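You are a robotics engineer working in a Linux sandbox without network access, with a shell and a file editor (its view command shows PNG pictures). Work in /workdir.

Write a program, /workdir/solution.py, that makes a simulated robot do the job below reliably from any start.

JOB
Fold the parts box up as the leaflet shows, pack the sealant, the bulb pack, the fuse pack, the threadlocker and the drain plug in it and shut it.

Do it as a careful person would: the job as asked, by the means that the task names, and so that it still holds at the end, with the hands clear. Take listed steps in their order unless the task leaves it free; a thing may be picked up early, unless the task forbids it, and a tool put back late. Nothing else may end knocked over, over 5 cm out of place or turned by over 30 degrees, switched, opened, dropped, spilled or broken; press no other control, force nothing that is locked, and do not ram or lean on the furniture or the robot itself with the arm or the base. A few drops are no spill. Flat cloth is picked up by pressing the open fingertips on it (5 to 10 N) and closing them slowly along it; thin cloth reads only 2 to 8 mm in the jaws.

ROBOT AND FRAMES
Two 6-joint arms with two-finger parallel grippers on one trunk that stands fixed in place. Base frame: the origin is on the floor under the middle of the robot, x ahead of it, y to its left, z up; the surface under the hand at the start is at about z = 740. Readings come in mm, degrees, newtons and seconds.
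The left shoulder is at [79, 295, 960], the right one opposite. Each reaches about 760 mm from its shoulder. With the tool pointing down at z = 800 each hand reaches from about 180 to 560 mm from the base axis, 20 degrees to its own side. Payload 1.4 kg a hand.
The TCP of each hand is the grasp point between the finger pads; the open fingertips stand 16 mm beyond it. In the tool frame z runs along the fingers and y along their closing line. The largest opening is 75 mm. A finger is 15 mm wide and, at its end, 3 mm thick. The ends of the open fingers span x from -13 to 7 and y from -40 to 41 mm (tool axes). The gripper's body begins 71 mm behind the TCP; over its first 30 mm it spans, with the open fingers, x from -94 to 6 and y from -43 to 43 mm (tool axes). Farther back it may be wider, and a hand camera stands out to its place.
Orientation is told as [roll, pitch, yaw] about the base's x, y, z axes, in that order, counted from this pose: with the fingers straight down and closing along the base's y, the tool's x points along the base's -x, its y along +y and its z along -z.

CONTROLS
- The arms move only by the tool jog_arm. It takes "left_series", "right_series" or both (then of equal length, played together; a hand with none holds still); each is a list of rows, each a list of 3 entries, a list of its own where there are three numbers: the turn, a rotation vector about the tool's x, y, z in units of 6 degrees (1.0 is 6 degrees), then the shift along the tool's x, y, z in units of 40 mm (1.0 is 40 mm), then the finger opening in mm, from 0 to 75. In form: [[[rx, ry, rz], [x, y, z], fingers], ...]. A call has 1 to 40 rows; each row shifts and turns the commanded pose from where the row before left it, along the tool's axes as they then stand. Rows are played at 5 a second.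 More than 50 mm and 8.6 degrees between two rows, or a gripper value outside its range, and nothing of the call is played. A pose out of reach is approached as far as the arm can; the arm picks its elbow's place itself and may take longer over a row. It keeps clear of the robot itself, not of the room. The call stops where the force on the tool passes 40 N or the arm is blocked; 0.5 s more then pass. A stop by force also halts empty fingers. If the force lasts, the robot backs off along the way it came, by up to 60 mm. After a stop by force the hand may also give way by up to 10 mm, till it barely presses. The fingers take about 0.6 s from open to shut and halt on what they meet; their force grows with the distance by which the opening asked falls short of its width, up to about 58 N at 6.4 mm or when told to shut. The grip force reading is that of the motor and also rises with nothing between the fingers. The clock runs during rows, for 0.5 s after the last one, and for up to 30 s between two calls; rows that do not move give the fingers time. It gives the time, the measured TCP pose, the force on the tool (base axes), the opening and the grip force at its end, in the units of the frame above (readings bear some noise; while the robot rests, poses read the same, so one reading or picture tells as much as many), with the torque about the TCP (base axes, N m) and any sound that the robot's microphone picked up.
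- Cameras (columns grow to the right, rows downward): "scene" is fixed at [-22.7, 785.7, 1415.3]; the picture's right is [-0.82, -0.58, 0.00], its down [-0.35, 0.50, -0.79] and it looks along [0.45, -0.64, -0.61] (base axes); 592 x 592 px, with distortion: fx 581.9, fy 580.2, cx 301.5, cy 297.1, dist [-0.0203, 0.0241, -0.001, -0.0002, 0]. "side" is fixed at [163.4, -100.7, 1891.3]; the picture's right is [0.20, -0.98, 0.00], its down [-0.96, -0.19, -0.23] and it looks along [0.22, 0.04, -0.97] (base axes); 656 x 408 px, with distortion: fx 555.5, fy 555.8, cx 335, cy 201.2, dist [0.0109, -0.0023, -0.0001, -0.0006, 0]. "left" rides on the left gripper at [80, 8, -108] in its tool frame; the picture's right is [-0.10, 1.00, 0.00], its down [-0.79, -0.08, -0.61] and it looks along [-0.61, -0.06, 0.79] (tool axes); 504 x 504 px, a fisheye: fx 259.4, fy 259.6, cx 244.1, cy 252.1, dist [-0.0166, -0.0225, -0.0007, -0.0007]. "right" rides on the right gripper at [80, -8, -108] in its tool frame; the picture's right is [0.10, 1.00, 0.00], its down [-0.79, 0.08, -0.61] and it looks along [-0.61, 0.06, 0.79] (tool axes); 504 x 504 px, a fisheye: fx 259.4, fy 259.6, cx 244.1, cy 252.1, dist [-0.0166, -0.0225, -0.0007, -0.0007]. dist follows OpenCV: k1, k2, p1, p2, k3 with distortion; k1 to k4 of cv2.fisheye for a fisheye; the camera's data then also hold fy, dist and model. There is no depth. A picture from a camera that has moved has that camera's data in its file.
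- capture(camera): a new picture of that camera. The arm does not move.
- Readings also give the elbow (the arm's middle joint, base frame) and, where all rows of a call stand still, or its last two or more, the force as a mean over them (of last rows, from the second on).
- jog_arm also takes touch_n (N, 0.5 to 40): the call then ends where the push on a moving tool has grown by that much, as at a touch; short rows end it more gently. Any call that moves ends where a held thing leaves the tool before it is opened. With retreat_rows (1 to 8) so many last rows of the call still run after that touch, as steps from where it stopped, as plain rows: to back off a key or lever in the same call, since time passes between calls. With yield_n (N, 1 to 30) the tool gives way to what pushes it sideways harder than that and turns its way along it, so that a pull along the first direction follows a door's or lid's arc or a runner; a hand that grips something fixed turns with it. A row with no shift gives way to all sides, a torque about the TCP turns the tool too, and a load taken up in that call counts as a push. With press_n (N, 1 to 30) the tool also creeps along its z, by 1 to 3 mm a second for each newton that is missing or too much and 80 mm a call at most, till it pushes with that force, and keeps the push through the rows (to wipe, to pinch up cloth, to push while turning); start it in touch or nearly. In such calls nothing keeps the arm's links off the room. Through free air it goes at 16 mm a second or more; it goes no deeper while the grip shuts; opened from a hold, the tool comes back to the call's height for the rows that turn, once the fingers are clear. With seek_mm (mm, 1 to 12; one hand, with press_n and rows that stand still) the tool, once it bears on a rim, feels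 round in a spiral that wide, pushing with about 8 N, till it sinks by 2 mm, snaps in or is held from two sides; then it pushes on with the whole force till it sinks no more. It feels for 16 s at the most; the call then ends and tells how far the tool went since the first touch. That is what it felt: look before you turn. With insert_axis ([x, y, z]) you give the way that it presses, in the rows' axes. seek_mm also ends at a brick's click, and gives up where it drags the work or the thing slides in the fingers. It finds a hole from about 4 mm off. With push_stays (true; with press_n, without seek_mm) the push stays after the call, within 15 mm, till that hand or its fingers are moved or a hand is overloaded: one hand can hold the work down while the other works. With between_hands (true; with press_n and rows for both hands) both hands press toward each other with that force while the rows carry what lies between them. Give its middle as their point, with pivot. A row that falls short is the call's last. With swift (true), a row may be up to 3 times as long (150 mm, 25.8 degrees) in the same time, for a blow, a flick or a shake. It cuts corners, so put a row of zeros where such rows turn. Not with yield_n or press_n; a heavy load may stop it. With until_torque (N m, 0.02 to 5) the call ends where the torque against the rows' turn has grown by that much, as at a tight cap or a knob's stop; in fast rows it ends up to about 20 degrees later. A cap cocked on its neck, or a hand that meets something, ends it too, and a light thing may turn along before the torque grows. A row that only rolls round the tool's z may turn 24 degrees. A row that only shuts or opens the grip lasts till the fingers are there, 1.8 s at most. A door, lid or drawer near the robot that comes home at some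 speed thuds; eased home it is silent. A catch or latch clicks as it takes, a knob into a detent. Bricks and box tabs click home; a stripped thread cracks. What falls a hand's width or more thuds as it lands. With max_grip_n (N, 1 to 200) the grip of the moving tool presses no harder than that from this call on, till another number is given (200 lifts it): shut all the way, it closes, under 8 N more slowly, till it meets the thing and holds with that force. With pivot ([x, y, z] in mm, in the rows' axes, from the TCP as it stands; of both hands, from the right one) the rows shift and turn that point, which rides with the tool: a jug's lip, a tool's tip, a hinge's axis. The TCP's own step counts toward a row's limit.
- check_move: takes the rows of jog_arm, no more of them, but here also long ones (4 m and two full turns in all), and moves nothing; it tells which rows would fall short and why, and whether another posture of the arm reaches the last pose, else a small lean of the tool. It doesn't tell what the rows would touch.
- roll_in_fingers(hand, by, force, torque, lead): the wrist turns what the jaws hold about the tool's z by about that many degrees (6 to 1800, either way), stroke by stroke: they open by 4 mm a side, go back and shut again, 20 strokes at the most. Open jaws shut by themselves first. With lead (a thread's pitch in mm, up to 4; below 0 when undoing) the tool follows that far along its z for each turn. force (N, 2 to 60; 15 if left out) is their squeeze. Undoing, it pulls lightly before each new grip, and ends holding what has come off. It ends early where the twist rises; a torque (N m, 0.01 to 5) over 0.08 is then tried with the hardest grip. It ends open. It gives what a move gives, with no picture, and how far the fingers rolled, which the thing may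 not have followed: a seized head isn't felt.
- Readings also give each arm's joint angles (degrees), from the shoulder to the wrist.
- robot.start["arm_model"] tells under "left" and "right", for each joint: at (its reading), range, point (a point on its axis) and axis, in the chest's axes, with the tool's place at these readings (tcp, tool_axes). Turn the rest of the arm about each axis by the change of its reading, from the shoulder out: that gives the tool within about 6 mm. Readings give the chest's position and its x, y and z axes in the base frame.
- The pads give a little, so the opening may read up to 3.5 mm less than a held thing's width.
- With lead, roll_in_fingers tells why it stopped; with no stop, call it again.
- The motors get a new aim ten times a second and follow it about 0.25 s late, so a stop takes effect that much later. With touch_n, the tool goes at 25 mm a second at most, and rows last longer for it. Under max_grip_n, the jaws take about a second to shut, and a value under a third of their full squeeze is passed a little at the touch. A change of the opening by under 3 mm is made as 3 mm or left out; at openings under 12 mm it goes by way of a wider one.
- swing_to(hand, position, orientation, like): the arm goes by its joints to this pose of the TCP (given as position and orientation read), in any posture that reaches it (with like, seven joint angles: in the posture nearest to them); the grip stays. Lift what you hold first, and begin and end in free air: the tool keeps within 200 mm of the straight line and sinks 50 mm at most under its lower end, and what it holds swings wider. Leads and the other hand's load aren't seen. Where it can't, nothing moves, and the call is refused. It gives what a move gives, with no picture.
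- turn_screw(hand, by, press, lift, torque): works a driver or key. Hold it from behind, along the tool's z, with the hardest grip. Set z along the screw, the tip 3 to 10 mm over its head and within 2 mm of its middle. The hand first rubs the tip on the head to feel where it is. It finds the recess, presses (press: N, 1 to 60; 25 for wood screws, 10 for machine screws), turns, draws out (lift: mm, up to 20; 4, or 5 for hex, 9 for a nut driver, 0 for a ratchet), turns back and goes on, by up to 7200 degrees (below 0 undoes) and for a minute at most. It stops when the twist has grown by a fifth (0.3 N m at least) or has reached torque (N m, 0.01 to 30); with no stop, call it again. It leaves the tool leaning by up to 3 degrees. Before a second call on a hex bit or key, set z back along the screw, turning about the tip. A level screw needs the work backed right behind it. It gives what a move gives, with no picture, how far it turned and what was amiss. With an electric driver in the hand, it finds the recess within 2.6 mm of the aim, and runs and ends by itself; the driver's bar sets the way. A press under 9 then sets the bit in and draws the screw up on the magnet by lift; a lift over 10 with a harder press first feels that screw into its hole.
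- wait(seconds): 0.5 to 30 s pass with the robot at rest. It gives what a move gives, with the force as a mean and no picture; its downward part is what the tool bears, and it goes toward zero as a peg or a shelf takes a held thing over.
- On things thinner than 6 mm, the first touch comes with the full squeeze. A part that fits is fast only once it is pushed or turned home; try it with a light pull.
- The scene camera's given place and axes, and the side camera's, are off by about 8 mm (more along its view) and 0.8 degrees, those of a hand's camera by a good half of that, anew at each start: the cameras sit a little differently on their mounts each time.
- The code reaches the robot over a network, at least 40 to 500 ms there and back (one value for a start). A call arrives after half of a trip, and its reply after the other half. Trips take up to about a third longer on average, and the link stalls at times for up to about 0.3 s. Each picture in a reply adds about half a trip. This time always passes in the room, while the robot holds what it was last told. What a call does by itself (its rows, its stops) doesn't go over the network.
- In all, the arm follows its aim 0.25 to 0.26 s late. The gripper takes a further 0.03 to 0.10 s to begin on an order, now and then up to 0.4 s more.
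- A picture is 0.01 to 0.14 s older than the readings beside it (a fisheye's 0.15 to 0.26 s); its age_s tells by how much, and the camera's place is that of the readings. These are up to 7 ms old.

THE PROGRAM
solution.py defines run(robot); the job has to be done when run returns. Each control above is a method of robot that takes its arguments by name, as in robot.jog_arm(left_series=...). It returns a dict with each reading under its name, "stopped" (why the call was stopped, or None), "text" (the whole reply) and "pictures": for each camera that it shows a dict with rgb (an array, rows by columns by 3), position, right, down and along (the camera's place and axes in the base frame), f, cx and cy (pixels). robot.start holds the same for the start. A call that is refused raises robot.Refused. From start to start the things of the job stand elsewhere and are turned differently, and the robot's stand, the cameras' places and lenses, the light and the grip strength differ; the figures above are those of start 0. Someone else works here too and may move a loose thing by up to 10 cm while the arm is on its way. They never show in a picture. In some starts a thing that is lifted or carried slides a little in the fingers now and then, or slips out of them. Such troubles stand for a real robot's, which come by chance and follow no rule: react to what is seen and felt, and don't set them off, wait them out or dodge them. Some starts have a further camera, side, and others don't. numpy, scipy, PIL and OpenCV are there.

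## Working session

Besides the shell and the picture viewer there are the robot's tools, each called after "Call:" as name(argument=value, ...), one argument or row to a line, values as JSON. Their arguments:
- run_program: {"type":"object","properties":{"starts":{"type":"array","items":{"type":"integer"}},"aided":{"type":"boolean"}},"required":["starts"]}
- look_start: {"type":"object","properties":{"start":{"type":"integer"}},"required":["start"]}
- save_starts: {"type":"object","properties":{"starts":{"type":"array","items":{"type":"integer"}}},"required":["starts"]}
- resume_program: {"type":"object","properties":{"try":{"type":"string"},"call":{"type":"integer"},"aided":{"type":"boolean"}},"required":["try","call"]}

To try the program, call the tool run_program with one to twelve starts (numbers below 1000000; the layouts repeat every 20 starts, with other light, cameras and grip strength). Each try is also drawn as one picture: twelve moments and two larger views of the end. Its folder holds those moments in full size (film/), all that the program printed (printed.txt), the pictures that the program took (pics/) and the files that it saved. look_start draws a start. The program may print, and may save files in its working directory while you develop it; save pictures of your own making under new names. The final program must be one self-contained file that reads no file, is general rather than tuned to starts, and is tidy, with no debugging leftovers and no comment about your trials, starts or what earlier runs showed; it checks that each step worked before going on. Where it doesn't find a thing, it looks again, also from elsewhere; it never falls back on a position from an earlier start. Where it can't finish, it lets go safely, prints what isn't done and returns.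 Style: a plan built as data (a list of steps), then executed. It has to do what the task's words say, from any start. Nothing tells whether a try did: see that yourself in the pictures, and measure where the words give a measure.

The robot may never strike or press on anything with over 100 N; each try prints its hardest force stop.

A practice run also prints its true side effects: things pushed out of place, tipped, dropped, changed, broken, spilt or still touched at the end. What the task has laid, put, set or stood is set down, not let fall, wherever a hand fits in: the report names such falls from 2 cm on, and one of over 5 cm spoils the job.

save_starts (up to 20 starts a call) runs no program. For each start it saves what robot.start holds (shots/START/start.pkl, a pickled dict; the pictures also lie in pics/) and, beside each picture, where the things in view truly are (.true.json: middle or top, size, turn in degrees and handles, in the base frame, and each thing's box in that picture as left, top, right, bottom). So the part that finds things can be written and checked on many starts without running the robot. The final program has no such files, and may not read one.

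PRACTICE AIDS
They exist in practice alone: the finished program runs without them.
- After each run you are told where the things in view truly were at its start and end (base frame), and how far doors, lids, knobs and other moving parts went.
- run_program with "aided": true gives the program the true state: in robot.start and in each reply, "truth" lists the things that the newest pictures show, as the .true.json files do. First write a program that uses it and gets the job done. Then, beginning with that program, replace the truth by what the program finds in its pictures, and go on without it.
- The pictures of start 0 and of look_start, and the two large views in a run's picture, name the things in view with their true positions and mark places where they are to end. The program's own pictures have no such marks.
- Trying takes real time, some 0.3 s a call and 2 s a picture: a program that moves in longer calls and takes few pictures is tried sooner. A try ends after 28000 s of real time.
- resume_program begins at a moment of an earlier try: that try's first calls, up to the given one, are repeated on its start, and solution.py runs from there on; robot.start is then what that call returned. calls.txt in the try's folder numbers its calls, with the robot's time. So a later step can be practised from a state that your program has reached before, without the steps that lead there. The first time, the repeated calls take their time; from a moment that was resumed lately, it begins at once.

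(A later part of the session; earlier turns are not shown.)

View /workdir/v/m.png

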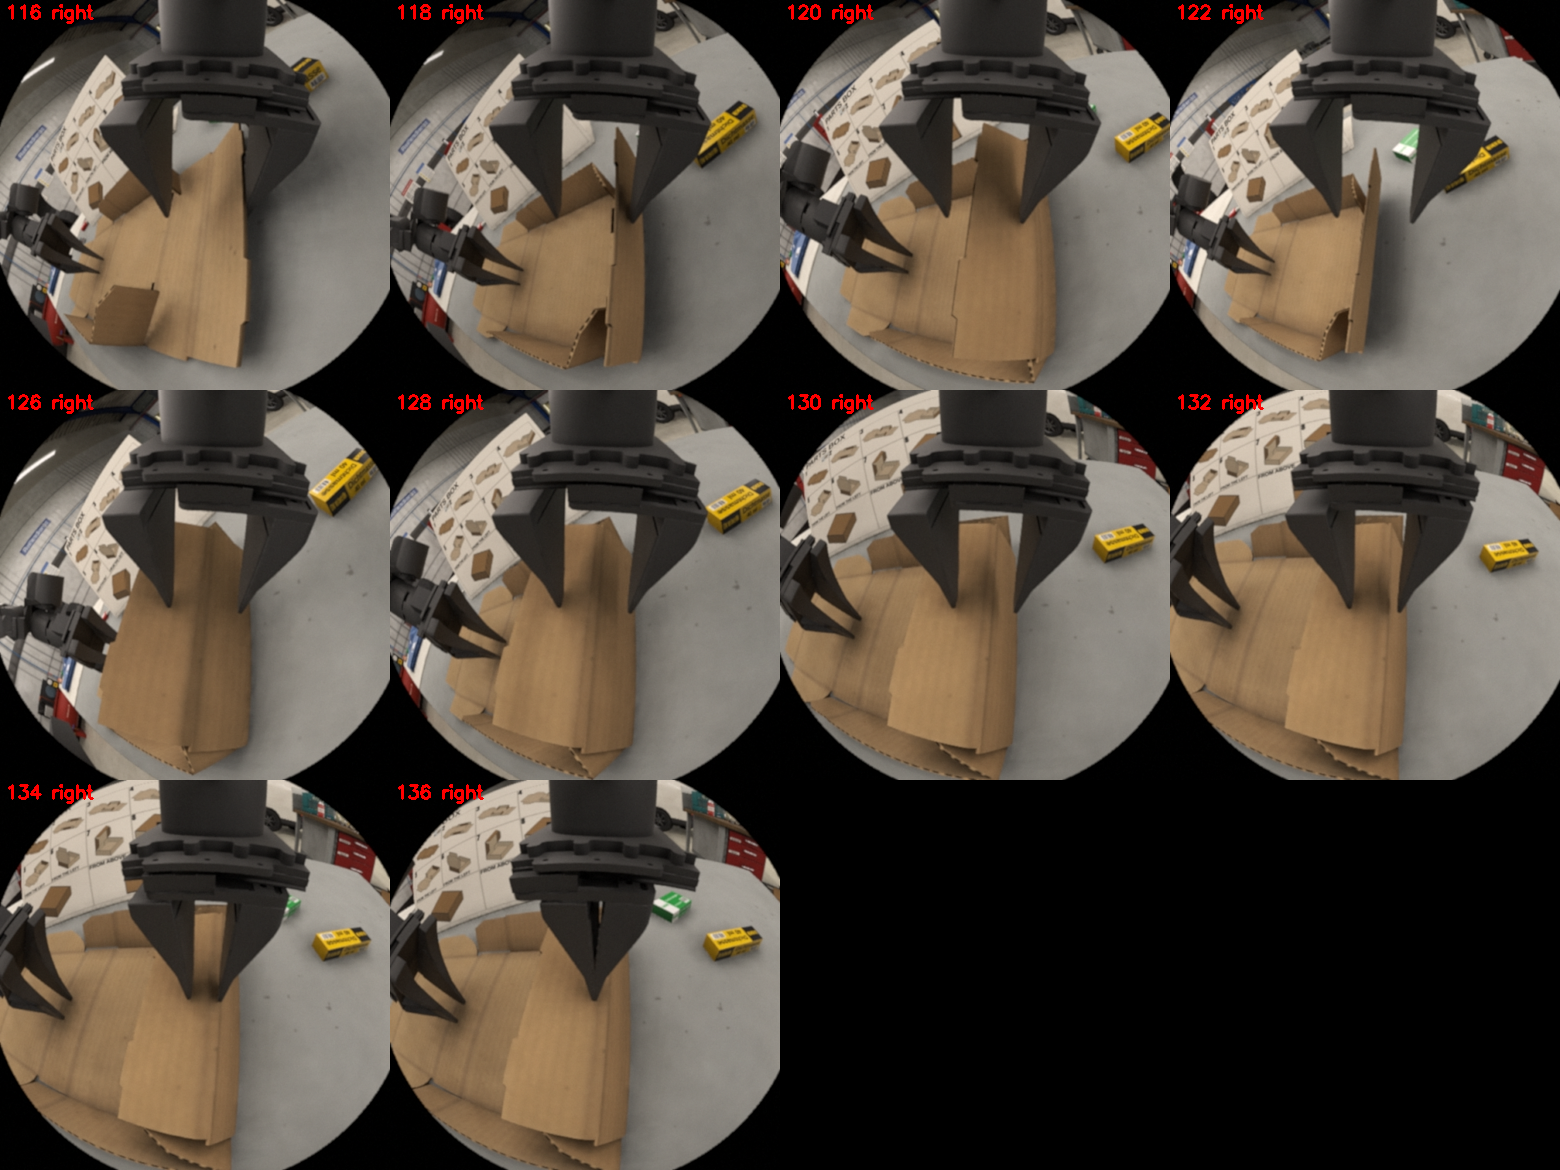

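```bash
cd /workdir; python3 - <<'E'
p=open('src/p6_fold.py').read()
a=p.index("    def raise_front(");b=p.index("    def roll_front")
p=p[:a]+'''    def raise_front(self):
        """Scoops under the inner wall's edge, grips it, curls it over and raises the front wall with it."""
        arm = self.front

        def scoop(point, opening=32, force=(0, 0, 0)):
            at = fingertip(-1, opening)
            return self.way(hand_pose(point - 20 * X, 0, 0, 45, at), opening, force, at)

        def held(wall, curl, opening=0, drawn=0):
            point = self.on_inner_wall(wall, curl, 22 + drawn) - 20 * X
            return self.way(hand_pose(point, 0, 0, 90 - wall - curl, fingertip(-1, CARD)), opening)

        angles = self.box.angles
        edge = self.on_inner_wall(angles["front wall"], angles["wall top"] + angles["inner wall"], 50.9)
        self.bench.travel(arm, scoop(vec(0, -206, 40)))
        self.bench.move(arm, scoop(vec(0, -206, 10)), step=15)
        self.bench.move(arm, scoop(vec(0, -206, 2)), scoop(vec(0, -206, 2), force=(0, 0, -3)), step=4)
        self.bench.move(arm, scoop(vec(0, edge[1] + edge[2] + 8, 2), force=(0, 2, -2)),
                        scoop(self.on_inner_wall(8, 37, 22), force=(0, 2, 2)), held(8, 37, 4), step=5)
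        self.bench.move(arm, held(8, 37), still=4, max_grip_n=40)
        self.peek(arm)
        self.bench.move(arm, *(held(8 + 10 * share, 37 + 88 * share) for share in np.linspace(0, 1, 15)[1:]), step=8, rotation=7.5, still=12)
        self.peek(arm)
        self.bench.move(arm, *(held(wall, 143 - wall) for wall in np.linspace(18, 85, 10)[1:]), step=8, still=12)
        self.peek(arm)
        self.bench.move(arm, held(70, 64), held(55, 64), held(48, 62), step=10)
        self.bench.move(arm, held(48, 62, 22), held(48, 62, 22, 55), step=15, max_grip_n=200)

'''+p[b:]
a=p.index("        ways = [prongs(touch");b=p.index("        for part in (ways[:3]")
p=p[:a]+'''        ways = [prongs(touch, 50, 52), prongs(self.on_inner_wall(66, 64, 40), 50, 52, (1, 0)),
                prongs(self.on_inner_wall(82, 68, 40), 46, 55, (1.5, -1))]
        for curl, along, roll, force in ((78, 38, 36, (1.5, -1.5)), (92, 36, 23, (1, -2)), (106, 34, 11, (1, -3)), (120, 33, 0, (0.5, -4)),
                                         (135, 32, 0, (0, -4)), (150, 31, 0, (0, -3.5)), (165, 30, 0, (0, -2))):
            ways.append(prongs(self.on_inner_wall(86, curl, along), roll, force=force))
'''+p[b:]
p=p.replace('angles["inner wall"], 36)','angles["inner wall"], 40)').replace("(point[1] + 84)","(point[1] + 86)").replace("vec(0, -45, 25), 50, 50)","vec(0, -45, 25), 50, 52)").replace("vec(0, -14, -3), 50, 50)","vec(0, -12, 8), 50, 52)").replace("prongs((0, -63, 100), 0, 30)","prongs((0, -63, 125), 0, 30)")
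open('src/p6_fold.py','w').write(p)
p=open('solution.py').read()
p=p.replace("FW=44,WT=16,IW=16","FW=47,WT=31,IW=31").replace("f.hold(L,0,118,above=40)","f.hold(L,0,190,above=60)")
open('solution.py','w').write(p)
E
cd dev; python3 dry.py | grep -v "roll_front.*box"
```

```text
-- 
  tight right raise_front 627 {'joint': (1, [38, 66, 66, 87, 129, 53])}
  tight right raise_front 629 {'joint': (-17, [43, 73, 44, 105, 126, 57])}
TROUBLE the right arm does not reach [ 357. -159.  794.]
time 67.0
```

```bash
cd /workdir; python3 - <<'E'
p=open('src/p6_fold.py').read()
p=p.replace("def raise_front(self):","def raise_front(self, x=0, pitch=25, last=143):")
p=p.replace("return self.way(hand_pose(point - 20 * X, 0, 0, 45, at), opening, force, at)","return self.way(about(point, X, 45) @ hand_pose(point + x * X, 0, pitch, 0, at), opening, force, at)")
p=p.replace('''            at = fingertip(-1, opening)
            return self.way(about''','''            at = fingertip(-1, opening) + 6 * X
            return self.way(about''')
p=p.replace('''            point = self.on_inner_wall(wall, curl, 22 + drawn) - 20 * X
            return self.way(hand_pose(point, 0, 0, 90 - wall - curl, fingertip(-1, CARD)), opening)''','''            point = self.on_inner_wall(wall, curl, 22 + drawn) + x * X
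            pose = hand_pose(point, 0, pitch, 0, fingertip(-1, CARD) + 6 * X)
            return self.way(about(point, X, 90 - wall - curl) @ pose, opening)''')
p=p.replace("37 + 88 * share","37 + (last - 55) * share").replace("143 - wall","last - wall")
open('src/p6_fold.py','w').write(p)
E
cd dev; cat > f1.py <<'E'
from feas import *
PL=[(x,y) for y in (-60,-25) for x in (365,385)]
search('raise',lambda f,x,p,l:f.raise_front(x,p,l),[(-40,-20,0,20),(0,12,24,36),(143,)],PL,3,FS=82,NS=82,FFE=80,NFE=80,WT=4,IW=12)
search('roll',lambda f:f.roll_front(),[],PL,3,FS=82,NS=82,FFE=80,NFE=80,WT=31,IW=31,FW=47)
E
python3 f1.py
```

```text
== raise
(365, -60) 18 (0, 36, 143) J20 pl50 tb30 bx25 cpl43 cJ20 | 16 (-20, 24, 143) J12 pl46 tb35 bx38 cpl41 cJ12 | 16 (0, 24, 143) J12 pl66 tb35 bx29 cJ12
(385, -60) 18 (0, 36, 143) J25 pl70 tb30 bx25 cJ25 | 18 (-20, 36, 143) J20 pl50 tb30 bx27 cpl43 cJ20 | 16 (-40, 24, 143) J12 pl46 tb35 bx31 cpl41 cJ12
(365, -25) 18 (0, 36, 143) J19 pl50 tb30 bx25 cpl43 cJ19 | 8 (-20, 36, 143) J14 pl30 tb30 bx27 cpl24 cJ14 | 6 (20, 36, 143) J20 pl70 tb30 bx12 cJ20
(385, -25) 18 (-20, 36, 143) J19 pl50 tb30 bx27 cpl43 cJ19 | 18 (0, 36, 143) J20 pl70 tb30 bx25 cJ20 | 8 (-40, 36, 143) J14 pl30 tb30 bx14 cpl24 cJ14
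== roll
(365, -60) -7 () J28 cJ28 tb80 bx-1
(385, -60) -7 () J26 cJ26 tb80 bx-1
(365, -25) -7 () J26 cJ26 tb80 bx-1
(385, -25) -7 () J24 cJ24 tb80 bx-1
```

```bash
cd /workdir; sed -i 's/def raise_front(self, x=0, pitch=25, last=143)/def raise_front(self, x=-5, pitch=30, last=143)/' src/p6_fold.py; cd dev; python3 dry.py | grep -v "roll_front.*box"
```

```text
-- 
  tight right raise_front 630 {'arm': (10, '')}
time 100.99999999999999
```

```bash
cd /workdir; sed -i 's/f.hold(L,0,190,above=60)/f.hold(L,0,235,above=60)/' solution.py; cd dev; python3 dry.py | grep -v "roll_front.*box"
```

```text
-- 
time 101.6
```

Call:
resume_program(
  try="028_start0",
  call=85,
  aided=true,
)

```text
start 0: the program ran to its end; ended at 325 s after 56 calls; force stops 0; side effects: kit box lid is still touched; picture: runs/031_start0/film.png
truly, at the start (base frame, mm): parts box middle [379.0, 64.0, 741.0], turned 3.0 degrees; sealant middle [486.0, -311.0, 751.0], turned 105.0 degrees; parts box inside top [379.0, 66.0, 743.0], turned 3.0 degrees; bulb pack middle [421.0, -202.0, 751.0], turned 12.0 degrees; fuse pack middle [570.0, -217.0, 749.0], turned -45.0 degrees; threadlocker middle [595.0, 478.0, 750.0], turned -70.0 degrees; drain plug middle [497.0, 384.0, 751.0], turned 11.0 degrees; parts box back wall middle [373.0, 172.0, 741.0], turned to -0.0 degrees (shut 90.0, open 0.0); parts box lid middle [367.0, 275.0, 741.0], turned to 0.0 degrees (shut 90.0, open 0.0); parts box left lid wing middle [250.0, 272.0, 741.0], turned to 0.0 degrees (shut 90.0, open 0.0); parts box left back ear middle [245.0, 164.0, 741.0], turned to 0.0 degrees (shut 90.0, open 0.0); parts box lid flap middle [362.0, 373.0, 741.0], turned to 0.0 degrees (shut 90.0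, open 0.0); parts box right lid wing middle [484.0, 285.0, 741.0], turned to 0.0 degrees (shut 90.0, open 0.0); parts box right back ear middle [501.0, 179.0, 741.0], turned to 0.0 degrees (shut 90.0, open 0.0); parts box left side middle [251.0, 57.0, 741.0], turned to 0.0 degrees (shut 90.0, open 0.0); parts box right side middle [507.0, 71.0, 741.0], turned to 0.0 degrees (shut 90.0, open 0.0)
truly, at the end (base frame, mm): parts box middle [376.0, -59.0, 741.0], turned 0.0 degrees; sealant middle [489.0, -299.0, 751.0], turned 107.0 degrees; parts box inside top [376.0, -58.0, 743.0], turned 0.0 degrees; bulb pack middle [341.0, -450.0, 751.0], turned 12.0 degrees; fuse pack middle [570.0, -217.0, 749.0], turned -45.0 degrees; threadlocker middle [595.0, 478.0, 750.0], turned -70.0 degrees; drain plug middle [497.0, 384.0, 751.0], turned 11.0 degrees; parts box lid middle [375.0, 152.0, 741.0], turned to 0.0 degrees (shut 90.0, open 0.0); parts box lid flap middle [375.0, 249.0, 749.0], turned to 18.7 degrees (shut 90.0, open 0.0); parts box inner wall middle [376.0, -164.0, 813.0], turned to 54.5 degrees (shut 90.0, open 0.0); parts box wall top middle [376.0, -174.0, 787.0], turned to 9.9 degrees (shut 90.0, open 0.0); parts box left lid wing middle [259.0, 155.0, 748.0], turned to 17.7 degrees (shut 90.0, open 0.0); parts box right lid wing middle [492.0, 155.0, 747.0], turned to 16.8 degrees (shut 90.0, open 0.0); parts box front wall middle [376.0, -157.0, 763.0], turned to 53.1 degrees (shut 90.0, open 0.0); parts box back wall middle [375.0, 49.0, 741.0], turned to -0.0 degrees (shut 90.0, open 0.0); parts box left front ear middle [293.0, -145.0, 775.0], turned to 75.1 degrees (shut 90.0, open 0.0)
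truly, parts that move: parts box back wall turns from 90 (shut) to 0 (open) degrees: -0 at the start, -0 to 0.2 on the way, -0 at the end; parts box lid turns from 90 (shut) to 0 (open) degrees: 0 at the start, 0 to 2.5 on the way, 0 at the end; parts box left lid wing turns from 90 (shut) to 0 (open) degrees: 0 at the start, 0 to 17.7 on the way, 17.7 at the end; parts box left back ear turns from 90 (shut) to 0 (open) degrees: 0 at the start, -6.4 to 0 on the way, -6.4 at the end; parts box lid flap turns from 90 (shut) to 0 (open) degrees: 0 at the start, 0 to 18.7 on the way, 18.7 at the end; parts box right lid wing turns from 90 (shut) to 0 (open) degrees: 0 at the start, 0 to 16.9 on the way, 16.8 at the end; parts box right back ear turns from 90 (shut) to 0 (open) degrees: 0 at the start, -0.7 to 0 on the way, -0.7 at the end; parts box left side turns from 90 (shut) to 0 (open) degrees: 0 at the start, 0 to 79.6 on the way, 79.3 at the end
  peek [ 105.3 -125.5   27.6] [-1.1  0.2  0.9] 2.4 #93 {'flap': 19, 'WT': 4, 'NWi': 18, 'IW': 12, 'FWi': 17, 'FS': 84} [376. -59.] 0
  peek [ 61.5 -62.2  33.3] [-4.6 -2.  -0.4] 2.4 #95 {'FFE': 110, 'flap': 19, 'FS': 83, 'WT': 4, 'NWi': 18, 'FWi': 17, 'IW': 12} [376. -59.] 0
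#100 {'flap': 19, 'FFE': 62, 'NWi': 18, 'FWi': 17, 'WT': 4, 'FS': 83} [376. -59.] 0
  peek [-107.8 -115.1   26.9] [0.  0.4 1.8] 2.4 #104 {'flap': 19, 'NS': 79, 'NWi': 18, 'WT': 4, 'FWi': 17, 'IW': 12} [376. -59.] 0
  peek [-73.6 -67.1  35.1] [-0.7 -0.3  0.1] 2.4 #106 {'NFE': 109, 'flap': 19, 'NS': 79, 'WT': 4, 'NWi': 18, 'FWi': 17} [376. -59.] 0
#111 {'flap': 19, 'NFE': 62, 'NWi': 18, 'FWi': 17, 'NS': 79, 'WT': 4} [376. -59.] 0
  peek [  -2.5 -148.8   32.8] [-2.1  5.4  1.5] 2.4 #117 {'IW': 22, 'WT': 12, 'lid': 2, 'FW': 4, 'flap': 19, 'NFE': 62, 'FFE': 62, 'NWi': 18, 'FWi': 17} [376. -59.] 0
  peek [  -2.3 -124.2   44.6] [-1.7 -7.6  3.4] 2.4 #119 {'IW': 98, 'WT': 23, 'FW': 21, 'flap': 19, 'NFE': 72, 'FFE': 70, 'NWi': 18, 'FWi': 17} [376. -59.] 0
  peek [ -2.  -75.5  82.6] [-1.7 -7.4  1.8] 2.4 #121 {'IW': 51, 'WT': 11, 'lid': 2, 'FW': 79, 'flap': 19, 'NFE': 86, 'FFE': 86, 'NWi': 18, 'FWi': 17} [376. -59.] 0
#124 {'flap': 19, 'IW': 50, 'WT': 10, 'NWi': 18, 'FW': 41, 'FWi': 17, 'NFE': 67} [376. -59.] 0
  peek [ -1.1 -74.   69.2] [ 3.1 -4.4  5.3] 55.1 #128 {'IW': 55, 'WT': 10, 'FW': 76, 'flap': 19, 'FFE': 84, 'NFE': 83, 'NWi': 18, 'FWi': 17} [376. -59.] 0
  peek [ -0.9 -64.6  66. ] [-1.6 -3.4  3.4] 50.0 #130 {'IW': 56, 'WT': 10, 'FW': 85, 'flap': 19, 'FFE': 92, 'NFE': 93, 'NWi': 18, 'FWi': 17} [376. -59.] 0
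  peek [ -0.  -57.   61.8] [-3.7 -2.3  8.2] 40.5 #132 {'IW': 60, 'WT': 10, 'FW': 96, 'flap': 19, 'FFE': 111, 'NFE': 114, 'NWi': 18, 'FWi': 17} [376. -59.] 0
  peek [  1.  -55.   61.8] [-1.   1.1 15.7] 31.9 #134 {'IW': 65, 'WT': 11, 'FW': 96, 'flap': 19, 'FFE': 113, 'NFE': 116, 'NWi': 18, 'FWi': 17} [376. -59.] 0
  peek [  1.5 -50.6  60.6] [-1.1  4.2 16.9] 18.1 #136 {'IW': 66, 'WT': 12, 'FW': 95, 'flap': 19, 'FFE': 113, 'NFE': 116, 'NWi': 18, 'FWi': 17} [376. -59.] 0
  peek [  1.2 -59.6  58.8] [-0.9  1.4 15.7] 0.0 #138 {'IW': 67, 'WT': 14, 'FW': 95, 'flap': 19, 'FFE': 114, 'NFE': 117, 'NWi': 18, 'FWi': 17} [376. -59.] 0
#141 {'flap': 19, 'IW': 54, 'WT': 10, 'NWi': 18, 'FWi': 17, 'FW': 53, 'NFE': 75} [376. -59.] 0
```

```bash
cd /workdir; python3 - <<'E'
p=open('src/p4_motion.py').read()
a=p.index("    def settle(")
p=p[:a]+'''    def track(self, arm, ways, within=2.5, times=3, trim=0, **options):
        """Goes from waypoint to waypoint and works off what the arm falls short of each; gives the set-off reached."""
        for way in ways:
            for _ in range(times):
                self.move({arm: [way._replace(trim=trim)]}, **options)
                trim = trim + 0.8 * (arm.joints(way.pose) - arm.read - arm.offsets)
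                if arm.miss(way) < within:
                    break
        return trim
'''
open('src/p4_motion.py','w').write(p)
p=open('src/p6_fold.py').read()
a=p.index("        for curl, along, roll, force in");b=p.index("        self.bench.move(arm, prongs((0, -73, 23)")
p=p[:a]+'''        for curl, along, roll, force in ((78, 38, 40, (3, -3)), (88, 37, 33, (3, -4)), (98, 36, 26, (3, -4)), (108, 35, 20, (3, -4)), (120, 33, 12, (2, -4)),
                                         (135, 32, 4, (1, -4)), (150, 31, 0, (0, -3.5)), (165, 30, 0, (0, -2))):
            ways.append(prongs(self.on_inner_wall(86, curl, along), roll, force=force))
        trim = 0
        for way in ways:
            trim = self.bench.hands.track(arm, [way], trim=trim, step=6)
            self.peek(arm, round(arm.miss(way), 1))
'''+p[b:]
p=p.replace("prongs(self.on_inner_wall(66, 64, 40), 50, 52, (1, 0))","prongs(self.on_inner_wall(66, 64, 40), 52, 54, (2, -1))").replace("46, 55, (1.5, -1))]","49, 58, (3, -2))]")
open('src/p6_fold.py','w').write(p)
p=open('dev/proto.py').read()
p=p.replace("print('  peek',s.tip(arm),arm.force,arm.width,end=' ')","print('  pk',*names,s.tip(arm),arm.force,arm.width,end=' ')")
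p=p.replace("for n,v in got.items() if abs(v)>1},s.box.pose[:2,3],round(heading(s.box.pose)))","for n,v in got.items() if abs(v-s.last.get(n,0))>1},*([] if norm(s.box.pose-s.lastp)<1 else [s.box.pose[:2,3],round(heading(s.box.pose))]));s.last.update({n:v for n,v in got.items() if abs(v-s.last.get(n,0))>1});s.lastp=s.box.pose")
p=p.replace("def setup(s,tap): s.tap=tap;","def setup(s,tap): s.last={};s.lastp=0;s.tap=tap;")
open('dev/proto.py','w').write(p)
E
cat > solution.py <<'E'
import sys; sys.path.insert(0,'/workdir/dev')
from proto import *
def run(robot,pose=None):
    tap,b,f=resume(robot,'031',123);R,L=f.front,f.back
    try:
        f.roll_front();f.see('f','scene')
    except Trouble as e: print('TROUBLE',e)
    finally: tap.save()
E
cd dev; python3 dry.py | grep -v "roll_front.*box"; sed -n '36,40p;120,126p' ../runs/031_start0/calls.txt
```

```text
-- 
  tight right track 423 {'box': (5, '')}
time 29.500000000000007
36 84.2 s jog_arm
37 86.0 s jog_arm
38 87.7 s jog_arm
39 90.5 s jog_arm
40 94.2 s jog_arm
120 292.2 s jog_arm
121 292.5 s capture
122 294.7 s jog_arm
123 296.7 s jog_arm
124 296.9 s capture
125 304.3 s jog_arm
126 305.6 s jog_arm
```

Call:
resume_program(
  try="031_start0",
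  call=123,
  aided=true,
)

```text
start 0: the program ran to its end; ended at 335 s after 32 calls; force stops 1, the hardest at 43 N; side effects: kit box roll is still touched; kit box inner is still touched; kit box lid is still touched; picture: runs/032_start0/film.png
truly, at the start (base frame, mm): parts box middle [379.0, 64.0, 741.0], turned 3.0 degrees; sealant middle [486.0, -311.0, 751.0], turned 105.0 degrees; parts box inside top [379.0, 66.0, 743.0], turned 3.0 degrees; bulb pack middle [421.0, -202.0, 751.0], turned 12.0 degrees; fuse pack middle [570.0, -217.0, 749.0], turned -45.0 degrees; threadlocker middle [595.0, 478.0, 750.0], turned -70.0 degrees; drain plug middle [497.0, 384.0, 751.0], turned 11.0 degrees; parts box back wall middle [373.0, 172.0, 741.0], turned to -0.0 degrees (shut 90.0, open 0.0); parts box lid middle [367.0, 275.0, 741.0], turned to 0.0 degrees (shut 90.0, open 0.0); parts box left lid wing middle [250.0, 272.0, 741.0], turned to 0.0 degrees (shut 90.0, open 0.0); parts box left back ear middle [245.0, 164.0, 741.0], turned to 0.0 degrees (shut 90.0, open 0.0); parts box lid flap middle [362.0, 373.0, 741.0], turned to 0.0 degrees (shut 90.0, open 0.0); parts box right lid wing middle [484.0, 285.0, 741.0], turned to 0.0 degrees (shut 90.0, open 0.0); parts box right back ear middle [501.0, 179.0, 741.0], turned to 0.0 degrees (shut 90.0, open 0.0); parts box left side middle [251.0, 57.0, 741.0], turned to 0.0 degrees (shut 90.0, open 0.0); parts box right side middle [507.0, 71.0, 741.0], turned to 0.0 degrees (shut 90.0, open 0.0)
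truly, at the end (base frame, mm): parts box middle [373.0, -55.0, 741.0], turned 0.0 degrees; sealant middle [489.0, -299.0, 751.0], turned 107.0 degrees; parts box inside top [373.0, -53.0, 743.0], turned 0.0 degrees; bulb pack middle [341.0, -450.0, 751.0], turned 12.0 degrees; fuse pack middle [570.0, -217.0, 749.0], turned -45.0 degrees; threadlocker middle [595.0, 478.0, 750.0], turned -70.0 degrees; drain plug middle [497.0, 384.0, 751.0], turned 11.0 degrees; parts box inner wall middle [372.0, -111.0, 800.0], turned to 80.0 degrees (shut 90.0, open 0.0); parts box wall top middle [372.0, -137.0, 798.0], turned to 15.0 degrees (shut 90.0, open 0.0); parts box lid middle [374.0, 156.0, 741.0], turned to 0.0 degrees (shut 90.0, open 0.0); parts box front wall middle [372.0, -137.0, 768.0], turned to 88.3 degrees (shut 90.0, open 0.0); parts box lid flap middle [374.0, 254.0, 749.0], turned to 18.7 degrees (shut 90.0, open 0.0); parts box left front ear middle [295.0, -133.0, 773.0], turned to 89.2 degrees (shut 90.0, open 0.0); parts box right front ear middle [450.0, -134.0, 773.0], turned to 89.2 degrees (shut 90.0, open 0.0); parts box right lid wing middle [490.0, 159.0, 747.0], turned to 16.8 degrees (shut 90.0, open 0.0); parts box left lid wing middle [257.0, 160.0, 748.0], turned to 17.7 degrees (shut 90.0, open 0.0)
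truly, parts that move: parts box back wall turns from 90 (shut) to 0 (open) degrees: -0 at the start, -0 to 0.2 on the way, -0 at the end; parts box lid turns from 90 (shut) to 0 (open) degrees: 0 at the start, 0 to 2.5 on the way, 0 at the end; parts box left lid wing turns from 90 (shut) to 0 (open) degrees: 0 at the start, 0 to 17.7 on the way, 17.7 at the end; parts box left back ear turns from 90 (shut) to 0 (open) degrees: 0 at the start, -6.4 to 0 on the way, -6.4 at the end; parts box lid flap turns from 90 (shut) to 0 (open) degrees: 0 at the start, 0 to 18.7 on the way, 18.7 at the end; parts box right lid wing turns from 90 (shut) to 0 (open) degrees: 0 at the start, 0 to 16.9 on the way, 16.8 at the end; parts box right back ear turns from 90 (shut) to 0 (open) degrees: 0 at the start, -0.7 to 0 on the way, -0.7 at the end; parts box left side turns from 90 (shut) to 0 (open) degrees: 0 at the start, 0 to 79.6 on the way, 79.3 at the end
  pk 1.9 [  -1.4 -134.6   60.9] [ 0.3 -1.8  0.9] 52.1 #127 {'IW': 51, 'WT': 10, 'flap': 19, 'FW': 41, 'FFE': 66, 'NFE': 67, 'NWi': 18, 'FWi': 17} [376. -59.] 0
  pk 1.2 [ -1.  -93.4  66.3] [ 2.   0.  -1.2] 52.4 #130 {'IW': 64, 'WT': 12, 'FW': 59, 'FFE': 76, 'NFE': 75}
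  pk 6.8 [ -0.4 -66.   54. ] [ 1.3 -2.9  6.5] 58.6 #134 {'WT': 10, 'IW': 59, 'FW': 84, 'FFE': 92, 'NFE': 93}
  pk 2.5 [  1.  -64.6  52.5] [-1.2  0.2  1.6] 53.5 #137 {'IW': 62, 'FW': 91, 'FFE': 102, 'NFE': 104}
  pk 2.5 [  0.4 -64.2  53.3] [-3.9 -0.2  7.3] 50.8 #140 {'IW': 64, 'FFE': 104, 'NFE': 106}
  pk 5.9 [  0.8 -60.6  51.2] [3.3 2.2 8.9] 47.0 #144 {'IW': 66, 'FW': 95, 'FFE': 112, 'NFE': 114}
  pk 7.6 [  1.3 -61.6  50.2] [-0.2  0.  16.8] 43.2 #148 {'WT': 13, 'IW': 69, 'FFE': 114, 'NFE': 116}
  pk 9.0 [  0.2 -64.6  49.1] [-2.1  1.1 28. ] 38.1 #152 {'WT': 15, 'IW': 72, 'NFE': 117}
TROUBLE a move was cut short: stopped in row 1 (right hand): the force on the tool passed its limit at 43 N (the readings are from after the stop); the commanded pose is now the measured one
```

```bash
cd /workdir; ls; ls src dev; wc -l src/*.py dev/*.py; cat src/p1_geometry.py src/p2_box.py
```

```text
dev
pics
runs
shots
solution.py
src
start0
v
dev:
__pycache__
an1.py
an2.py
an3.py
an4.py
an5.py
an6.py
an7.py
bot.py
col.py
dry.py
f1.py
feas.py
fit1.pkl
full1.py
kin.py
lay.py
lib.py
mk.py
proto.py
show.py
tr.py

src:
p1_geometry.py
p2_box.py
p4_motion.py
p5_bench.py
p6_fold.py
  209 src/p1_geometry.py
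   99 src/p2_box.py
  119 src/p4_motion.py
   57 src/p5_bench.py
  179 src/p6_fold.py
   20 dev/an1.py
   56 dev/an2.py
   30 dev/an3.py
   38 dev/an4.py
   19 dev/an5.py
   16 dev/an6.py
   18 dev/an7.py
  158 dev/bot.py
   24 dev/col.py
    9 dev/dry.py
    4 dev/f1.py
   34 dev/feas.py
   28 dev/full1.py
   69 dev/kin.py
   19 dev/lay.py
   67 dev/lib.py
    2 dev/mk.py
   56 dev/proto.py
   16 dev/show.py
   10 dev/tr.py
 1356 total
import math
from collections import namedtuple

import cv2
import numpy as np
from scipy.optimize import least_squares
from scipy.spatial.transform import Rotation

# ---------------------------------------------------------------- geometry (mm, degrees, newtons)

X, Y, Z = np.eye(3)
MIRROR = np.diag([1.0, -1.0, 1.0, 1.0])
FINGERS_DOWN = np.diag([-1.0, 1.0, -1.0])
TABLE = 740.0


class Trouble(Exception):
    """A step could not be done as it was meant."""


def vec(*values):
    return np.array(values, float)


def norm(v):
    return float(np.linalg.norm(v))


def cos_sin(angle):
    return math.cos(math.radians(angle)), math.sin(math.radians(angle))


def rx(angle):
    c, s = cos_sin(angle)
    return np.array([[1, 0, 0], [0, c, -s], [0, s, c]])


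def ry(angle):
    c, s = cos_sin(angle)
    return np.array([[c, 0, s], [0, 1, 0], [-s, 0, c]])


def rz(angle):
    c, s = cos_sin(angle)
    return np.array([[c, -s, 0], [s, c, 0], [0, 0, 1]])


def turn(rotation_vector):
    return cv2.Rodrigues(np.radians(np.asarray(rotation_vector, float)))[0]


def turn_of(matrix):
    return Rotation.from_matrix(matrix).as_rotvec(degrees=True)


def frame(rotation=None, origin=(0, 0, 0)):
    T = np.eye(4)
    if rotation is not None:
        T[:3, :3] = rotation
    T[:3, 3] = origin
    return T


def inverse(T):
    return frame(T[:3, :3].T, -T[:3, :3].T @ T[:3, 3])


def apply(T, points):
    return np.asarray(points, float) @ T[:3, :3].T + T[:3, 3]


def about(point, axis, angle):
    """The turn about a line."""
    R = turn(np.asarray(axis, float) * angle)
    return frame(R, point - R @ point)


def shifted(T, shift):
    return frame(origin=shift) @ T


def heading(T):
    return math.degrees(math.atan2(T[1, 0], T[0, 0]))


def wrapped(angle, period=360.0):
    return (angle + period / 2) % period - period / 2


def fingertip(finger=0, opening=0.0):
    """The inner edge of one finger's end (finger +1 or -1) in the tool frame; 0 is between them."""
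    return vec(1, finger * opening / 2, 16)


def hand_pose(point, yaw=0.0, pitch=0.0, roll=0.0, at=fingertip()):
    """The pose that puts the tool's point `at` on `point`.

    Pitch leans the hand to its camera's side; roll points the fingers toward the tool's +y.
    """
    R = rz(yaw) @ ry(-pitch) @ rx(roll) @ FINGERS_DOWN
    return frame(R, np.asarray(point, float) - R @ at)


def between(A, B, count, at=np.zeros(3)):
    """Poses from A (left out) to B, along which the tool's point `at` goes straight."""
    rotation = turn_of(A[:3, :3].T @ B[:3, :3])
    a, b = apply(A, at), apply(B, at)
    poses = []
    for k in range(1, count + 1):
        R = A[:3, :3] @ turn(rotation * k / count)
        poses.append(frame(R, a + (b - a) * k / count - R @ at))
    return poses


def steps_between(A, B, shift, rotation):
    far = norm(A[:3, 3] - B[:3, 3]) / shift
    turned = norm(turn_of(A[:3, :3].T @ B[:3, :3])) / rotation
    return max(1, math.ceil(max(far, turned)))


# ---------------------------------------------------------------- the arms' build

SIDE = {"left": 1, "right": -1}
JOINT_RANGE = np.array([[-148, 173], [-88, 118], [2, 175], [-88, 88], [2, 178], [-118, 118.0]])
UPPER_ARM, FOREARM, ELBOW_BEND, WRIST, HAND, HAND_OFFSET = 264.0, 252.24, 13.76, 74.0, 166.3, 44.0
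JOINT_STIFFNESS = vec(80, 80, 80, 12, 12, 10)       # N m per radian
CHEST_PLATE = (vec(-200, -430, 800), vec(150, 430, 850))


def arm_chain(side, q):
    """The tool's pose, the joints' places from the shoulder out, and the wrist link's axes."""
    swing = rz(-side * q[0])
    shoulder = vec(60, 300 * side, 960) + 20 * swing[:, 0]
    elbow = shoulder + UPPER_ARM * (swing @ ry(q[1]))[:, 2]
    wrist = elbow + FOREARM * (swing @ ry(q[1] + q[2] - ELBOW_BEND))[:, 2]
    link = swing @ ry(q[1] + q[2] + q[3])
    cuff = wrist + WRIST * link[:, 2]
    R = link @ rx(-side * (q[4] - 90)) @ rz(-side * q[5])
    return frame(R, cuff + R @ vec(HAND_OFFSET, 0, HAND)), (shoulder, elbow, wrist, cuff), link


def forward(side, q):
    return arm_chain(side, q)[0]


def joints_for(side, T):
    """The joint angles for a tool pose, and how far they stay from their ends (below 0: too far)."""
    R = T[:3, :3]
    cuff = T[:3, 3] - R @ vec(HAND_OFFSET, 0, HAND) - vec(60, 300 * side, 960)
    swing = math.degrees(math.atan2(cuff[1], cuff[0]))
    local = rz(-swing) @ R
    aside = math.degrees(math.asin(min(1.0, max(-1.0, local[1, 2]))))
    pitch = math.degrees(math.atan2(local[0, 2], local[2, 2])) % 360
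    rest = (ry(pitch) @ rx(-aside)).T @ local
    c, s = cos_sin(pitch)
    out, up = math.hypot(cuff[0], cuff[1]) - 20 - WRIST * s, cuff[2] - WRIST * c
    bend = (out * out + up * up - UPPER_ARM ** 2 - FOREARM ** 2) / (2 * UPPER_ARM * FOREARM)
    bend = math.acos(min(1.0, max(-1.0, bend)))
    lift = math.degrees(math.atan2(out, up)
                        - math.atan2(FOREARM * math.sin(bend), UPPER_ARM + FOREARM * math.cos(bend)))
    elbow = math.degrees(bend) + ELBOW_BEND
    q = vec(-side * swing, lift, elbow, pitch - lift - elbow, 90 + side * aside, -side * heading(rest))
    stretch = math.degrees(bend) - 15 - max(0.0, math.hypot(out, up) - UPPER_ARM - FOREARM)
    return q, min((q - JOINT_RANGE[:, 0]).min(), (JOINT_RANGE[:, 1] - q).min(), stretch)


def jacobian(side, q, at):
    """How the tool's point `at` moves with each joint, in metres per radian."""
    here = apply(forward(side, q), at)
    moved = [apply(forward(side, q + 1e-3 * step), at) for step in np.eye(6)]
    return (np.array(moved) - here).T / (1000 * math.radians(1e-3))


def beads(a, b, count, radius):
    return np.c_[np.linspace(a, b, count), np.full(count, radius)]


FINGER_BALLS = np.array([[1, 1, 12, 4], [-3, 3, 2, 7], [-1, 6, -16, 8], [-22, 6, -16, 9], [-5, 13, -38, 13],
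                         [-30, 13, -40, 13], [-55, 13, -48, 10], [-82, 13, -55, 11.0]])
BODY_BALLS = np.vstack([[[x, y, -70, 15] for x in (-7, -44, -81) for y in (-33, 0, 33)], [[-82, 0, -98, 17]],
                        beads((-44, 0, -105), (-44, 0, -165), 3, 30), beads((0, 0, -123), (60, 7, -123), 4, 8),
                        [[88, 8, -120, 20]]])
FINGER_BALL_COUNT = 2 * len(FINGER_BALLS)
HAND_BALL_COUNT = FINGER_BALL_COUNT + len(BODY_BALLS)


def arm_balls(side, q, opening):
    """Balls (x, y, z, radius) that cover the fingers, the hand and the arm, in that order."""
    T, (shoulder, elbow, wrist, cuff), link = arm_chain(side, q)
    finger = FINGER_BALLS + vec(0, opening / 2, 0, 0)
    hand = np.vstack([finger, finger * vec(1, -1, 1, 1), BODY_BALLS * vec(1, side, 1, 1)])
    hand[:, :3] = apply(T, hand[:, :3])
    crook = elbow - 60 * (rz(-side * q[0]) @ ry(q[1] + q[2]))[:, 0]
    housings = [[*(wrist + link @ vec(-40, 0, 35)), 30], [*(wrist + 35 * link[:, 2]), 28],
                [*(cuff - 50 * link[:, 0]), 32], [*(cuff - 72 * link[:, 0]), 32]]
    return np.vstack([hand, housings, beads(crook, wrist, 7, 30), beads(shoulder, elbow, 6, 36)[2:]])


def gap_to_balls(balls, others):
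    apart = np.linalg.norm(balls[:, None, :3] - others[None, :, :3], axis=2)
    return float((apart - balls[:, None, 3] - others[None, :, 3]).min())


def gap_to_block(balls, low, high, pose=None):
    centres = balls[:, :3] if pose is None else apply(inverse(pose), balls[:, :3])
    outside = np.maximum(0, np.maximum(low - centres, centres - high))
    return float((np.linalg.norm(outside, axis=1) - balls[:, 3]).min())


# ---------------------------------------------------------------- the parts box
# Its frame lies on the table under the middle of the floor panel, with y toward the lid and x away
# from the robot. The frame is a mirrored one where the lid lies to the robot's right.

CARD = 2.8
Panel = namedtuple("Panel", "parent hinge outward length outline")


def both_halves(half):
    return half + [(-x, y) for x, y in reversed(half)]


def make_panels():
    panels = {}

    def add(name, parent, hinge, outward, length, outline):
        panels[name] = Panel(parent, vec(*hinge, CARD / 2), outward, length, np.array(outline, float))

    add("floor", None, (0, 0), Y, 0, both_halves([(101.5, -81.5), (101.5, 81.6)]))
    add("front wall", "floor", (0, -81.5), -Y, 52.9, both_halves([(102.7, -81.5), (102.7, -134.4)]))
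    add("wall top", "front wall", (0, -134.4), -Y, 6.9, both_halves([(99.4, -134.4), (99.4, -141.3)]))
    add("inner wall", "wall top", (0, -141.3), -Y, 50.9, both_halves(
        [(99.4, -141.3), (95.5, -192.2), (71.5, -192.2), (71.5, -195.2), (38.5, -195.2), (38.5, -192.2)]))
    add("back wall", "floor", (0, 81.6), Y, 53.0, both_halves([(101.8, 81.6), (101.8, 134.6)]))
    add("lid", "back wall", (0, 134.6), Y, 153.9, both_halves([(97.9, 134.6), (97.9, 288.0)]))
    add("flap", "lid", (0, 288.5), Y, 44.8, both_halves([(93.3, 288.5), (81.1, 333.3)]))
    for name, s in (("far", 1), ("near", -1)):
        add(f"{name} side", "floor", (101.5 * s, 0), X * s, 53.4,
            [(101.5 * s, -78.5), (154.9 * s, -78.5), (154.9 * s, 78.5), (101.5 * s, 78.5)])
        for end, e in (("front", -1), ("back", 1)):
            ear = [(104.8, 78.2), (153.1, 78.2), (153.1, 119), (143, 138.2), (104.8, 138.2)]
            add(f"{name} {end} ear", f"{name} side", (129 * s, 78.2 * e), Y * e, 60.0,
                [(x * s, y * e) for x, y in ear])
        wing = [(97, 141.2), (105.4, 142.9), (115.9, 149.5), (125.5, 160), (134.8, 175), (142.9, 190.9),
                (142.9, 265), (98.8, 282.1), (97, 282.1)]
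        add(f"{name} wing", "lid", (97 * s, 228), X * s, 45.9, [(x * s, y) for x, y in wing])
    return panels


PANELS = make_panels()
HINGED = [name for name in PANELS if name != "floor"]


def fold_axis(name):
    return np.cross(PANELS[name].outward, Z)


def panel_frames(angles):
    """For each panel, the move from its place in the flat blank to its place at these fold angles."""
    frames = {"floor": np.eye(4)}
    for name in HINGED:
        panel = PANELS[name]
        frames[name] = frames[panel.parent] @ about(panel.hinge, fold_axis(name), angles[name])
    return frames


def inside_outline(points, outline):
    """Which of the points (n, 2) lie within the outline."""
    a, b = outline, np.roll(outline, -1, axis=0)
    x, y = points[:, :1], points[:, 1:2]
    rise = np.where(b[:, 1] == a[:, 1], 1e-9, b[:, 1] - a[:, 1])
    crossed = ((a[:, 1] > y) != (b[:, 1] > y)) & (x < a[:, 0] + (y - a[:, 1]) * (b[:, 0] - a[:, 0]) / rise)
    return crossed.sum(axis=1) % 2 == 1


def gaps_to_panel(balls, name, pose):
    """Each ball's distance from one panel whose flat place is moved by `pose`."""
    local = apply(inverse(pose), balls[:, :3])
    a = PANELS[name].outline
    edge = np.roll(a, -1, axis=0) - a
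    offset = local[:, None, :2] - a
    along = np.clip((offset * edge).sum(axis=2) / (edge * edge).sum(axis=1), 0, 1)
    beside = np.linalg.norm(offset - along[..., None] * edge, axis=2).min(axis=1)
    beside[inside_outline(local[:, :2], a)] = 0
    return np.hypot(beside, np.maximum(0, abs(local[:, 2] - CARD / 2) - CARD / 2)) - balls[:, 3]


class Box:
    """What is known of the parts box: its frame and the angle of each crease."""

    def __init__(self, pose):
        self.pose = pose
        self.angles = dict.fromkeys(HINGED, 0.0)

    @property
    def mirrored(self):
        return np.linalg.det(self.pose[:3, :3]) < 0

    def frames(self):
        return {name: self.pose @ T for name, T in panel_frames(self.angles).items()}

    def tool_pose(self, local):
        """A hand's pose in the box's frame, told in the base frame."""
        return self.pose @ local @ (MIRROR if self.mirrored else np.eye(4))

    def gap(self, balls):
        return min(gaps_to_panel(balls, name, T).min() for name, T in self.frames().items())
```

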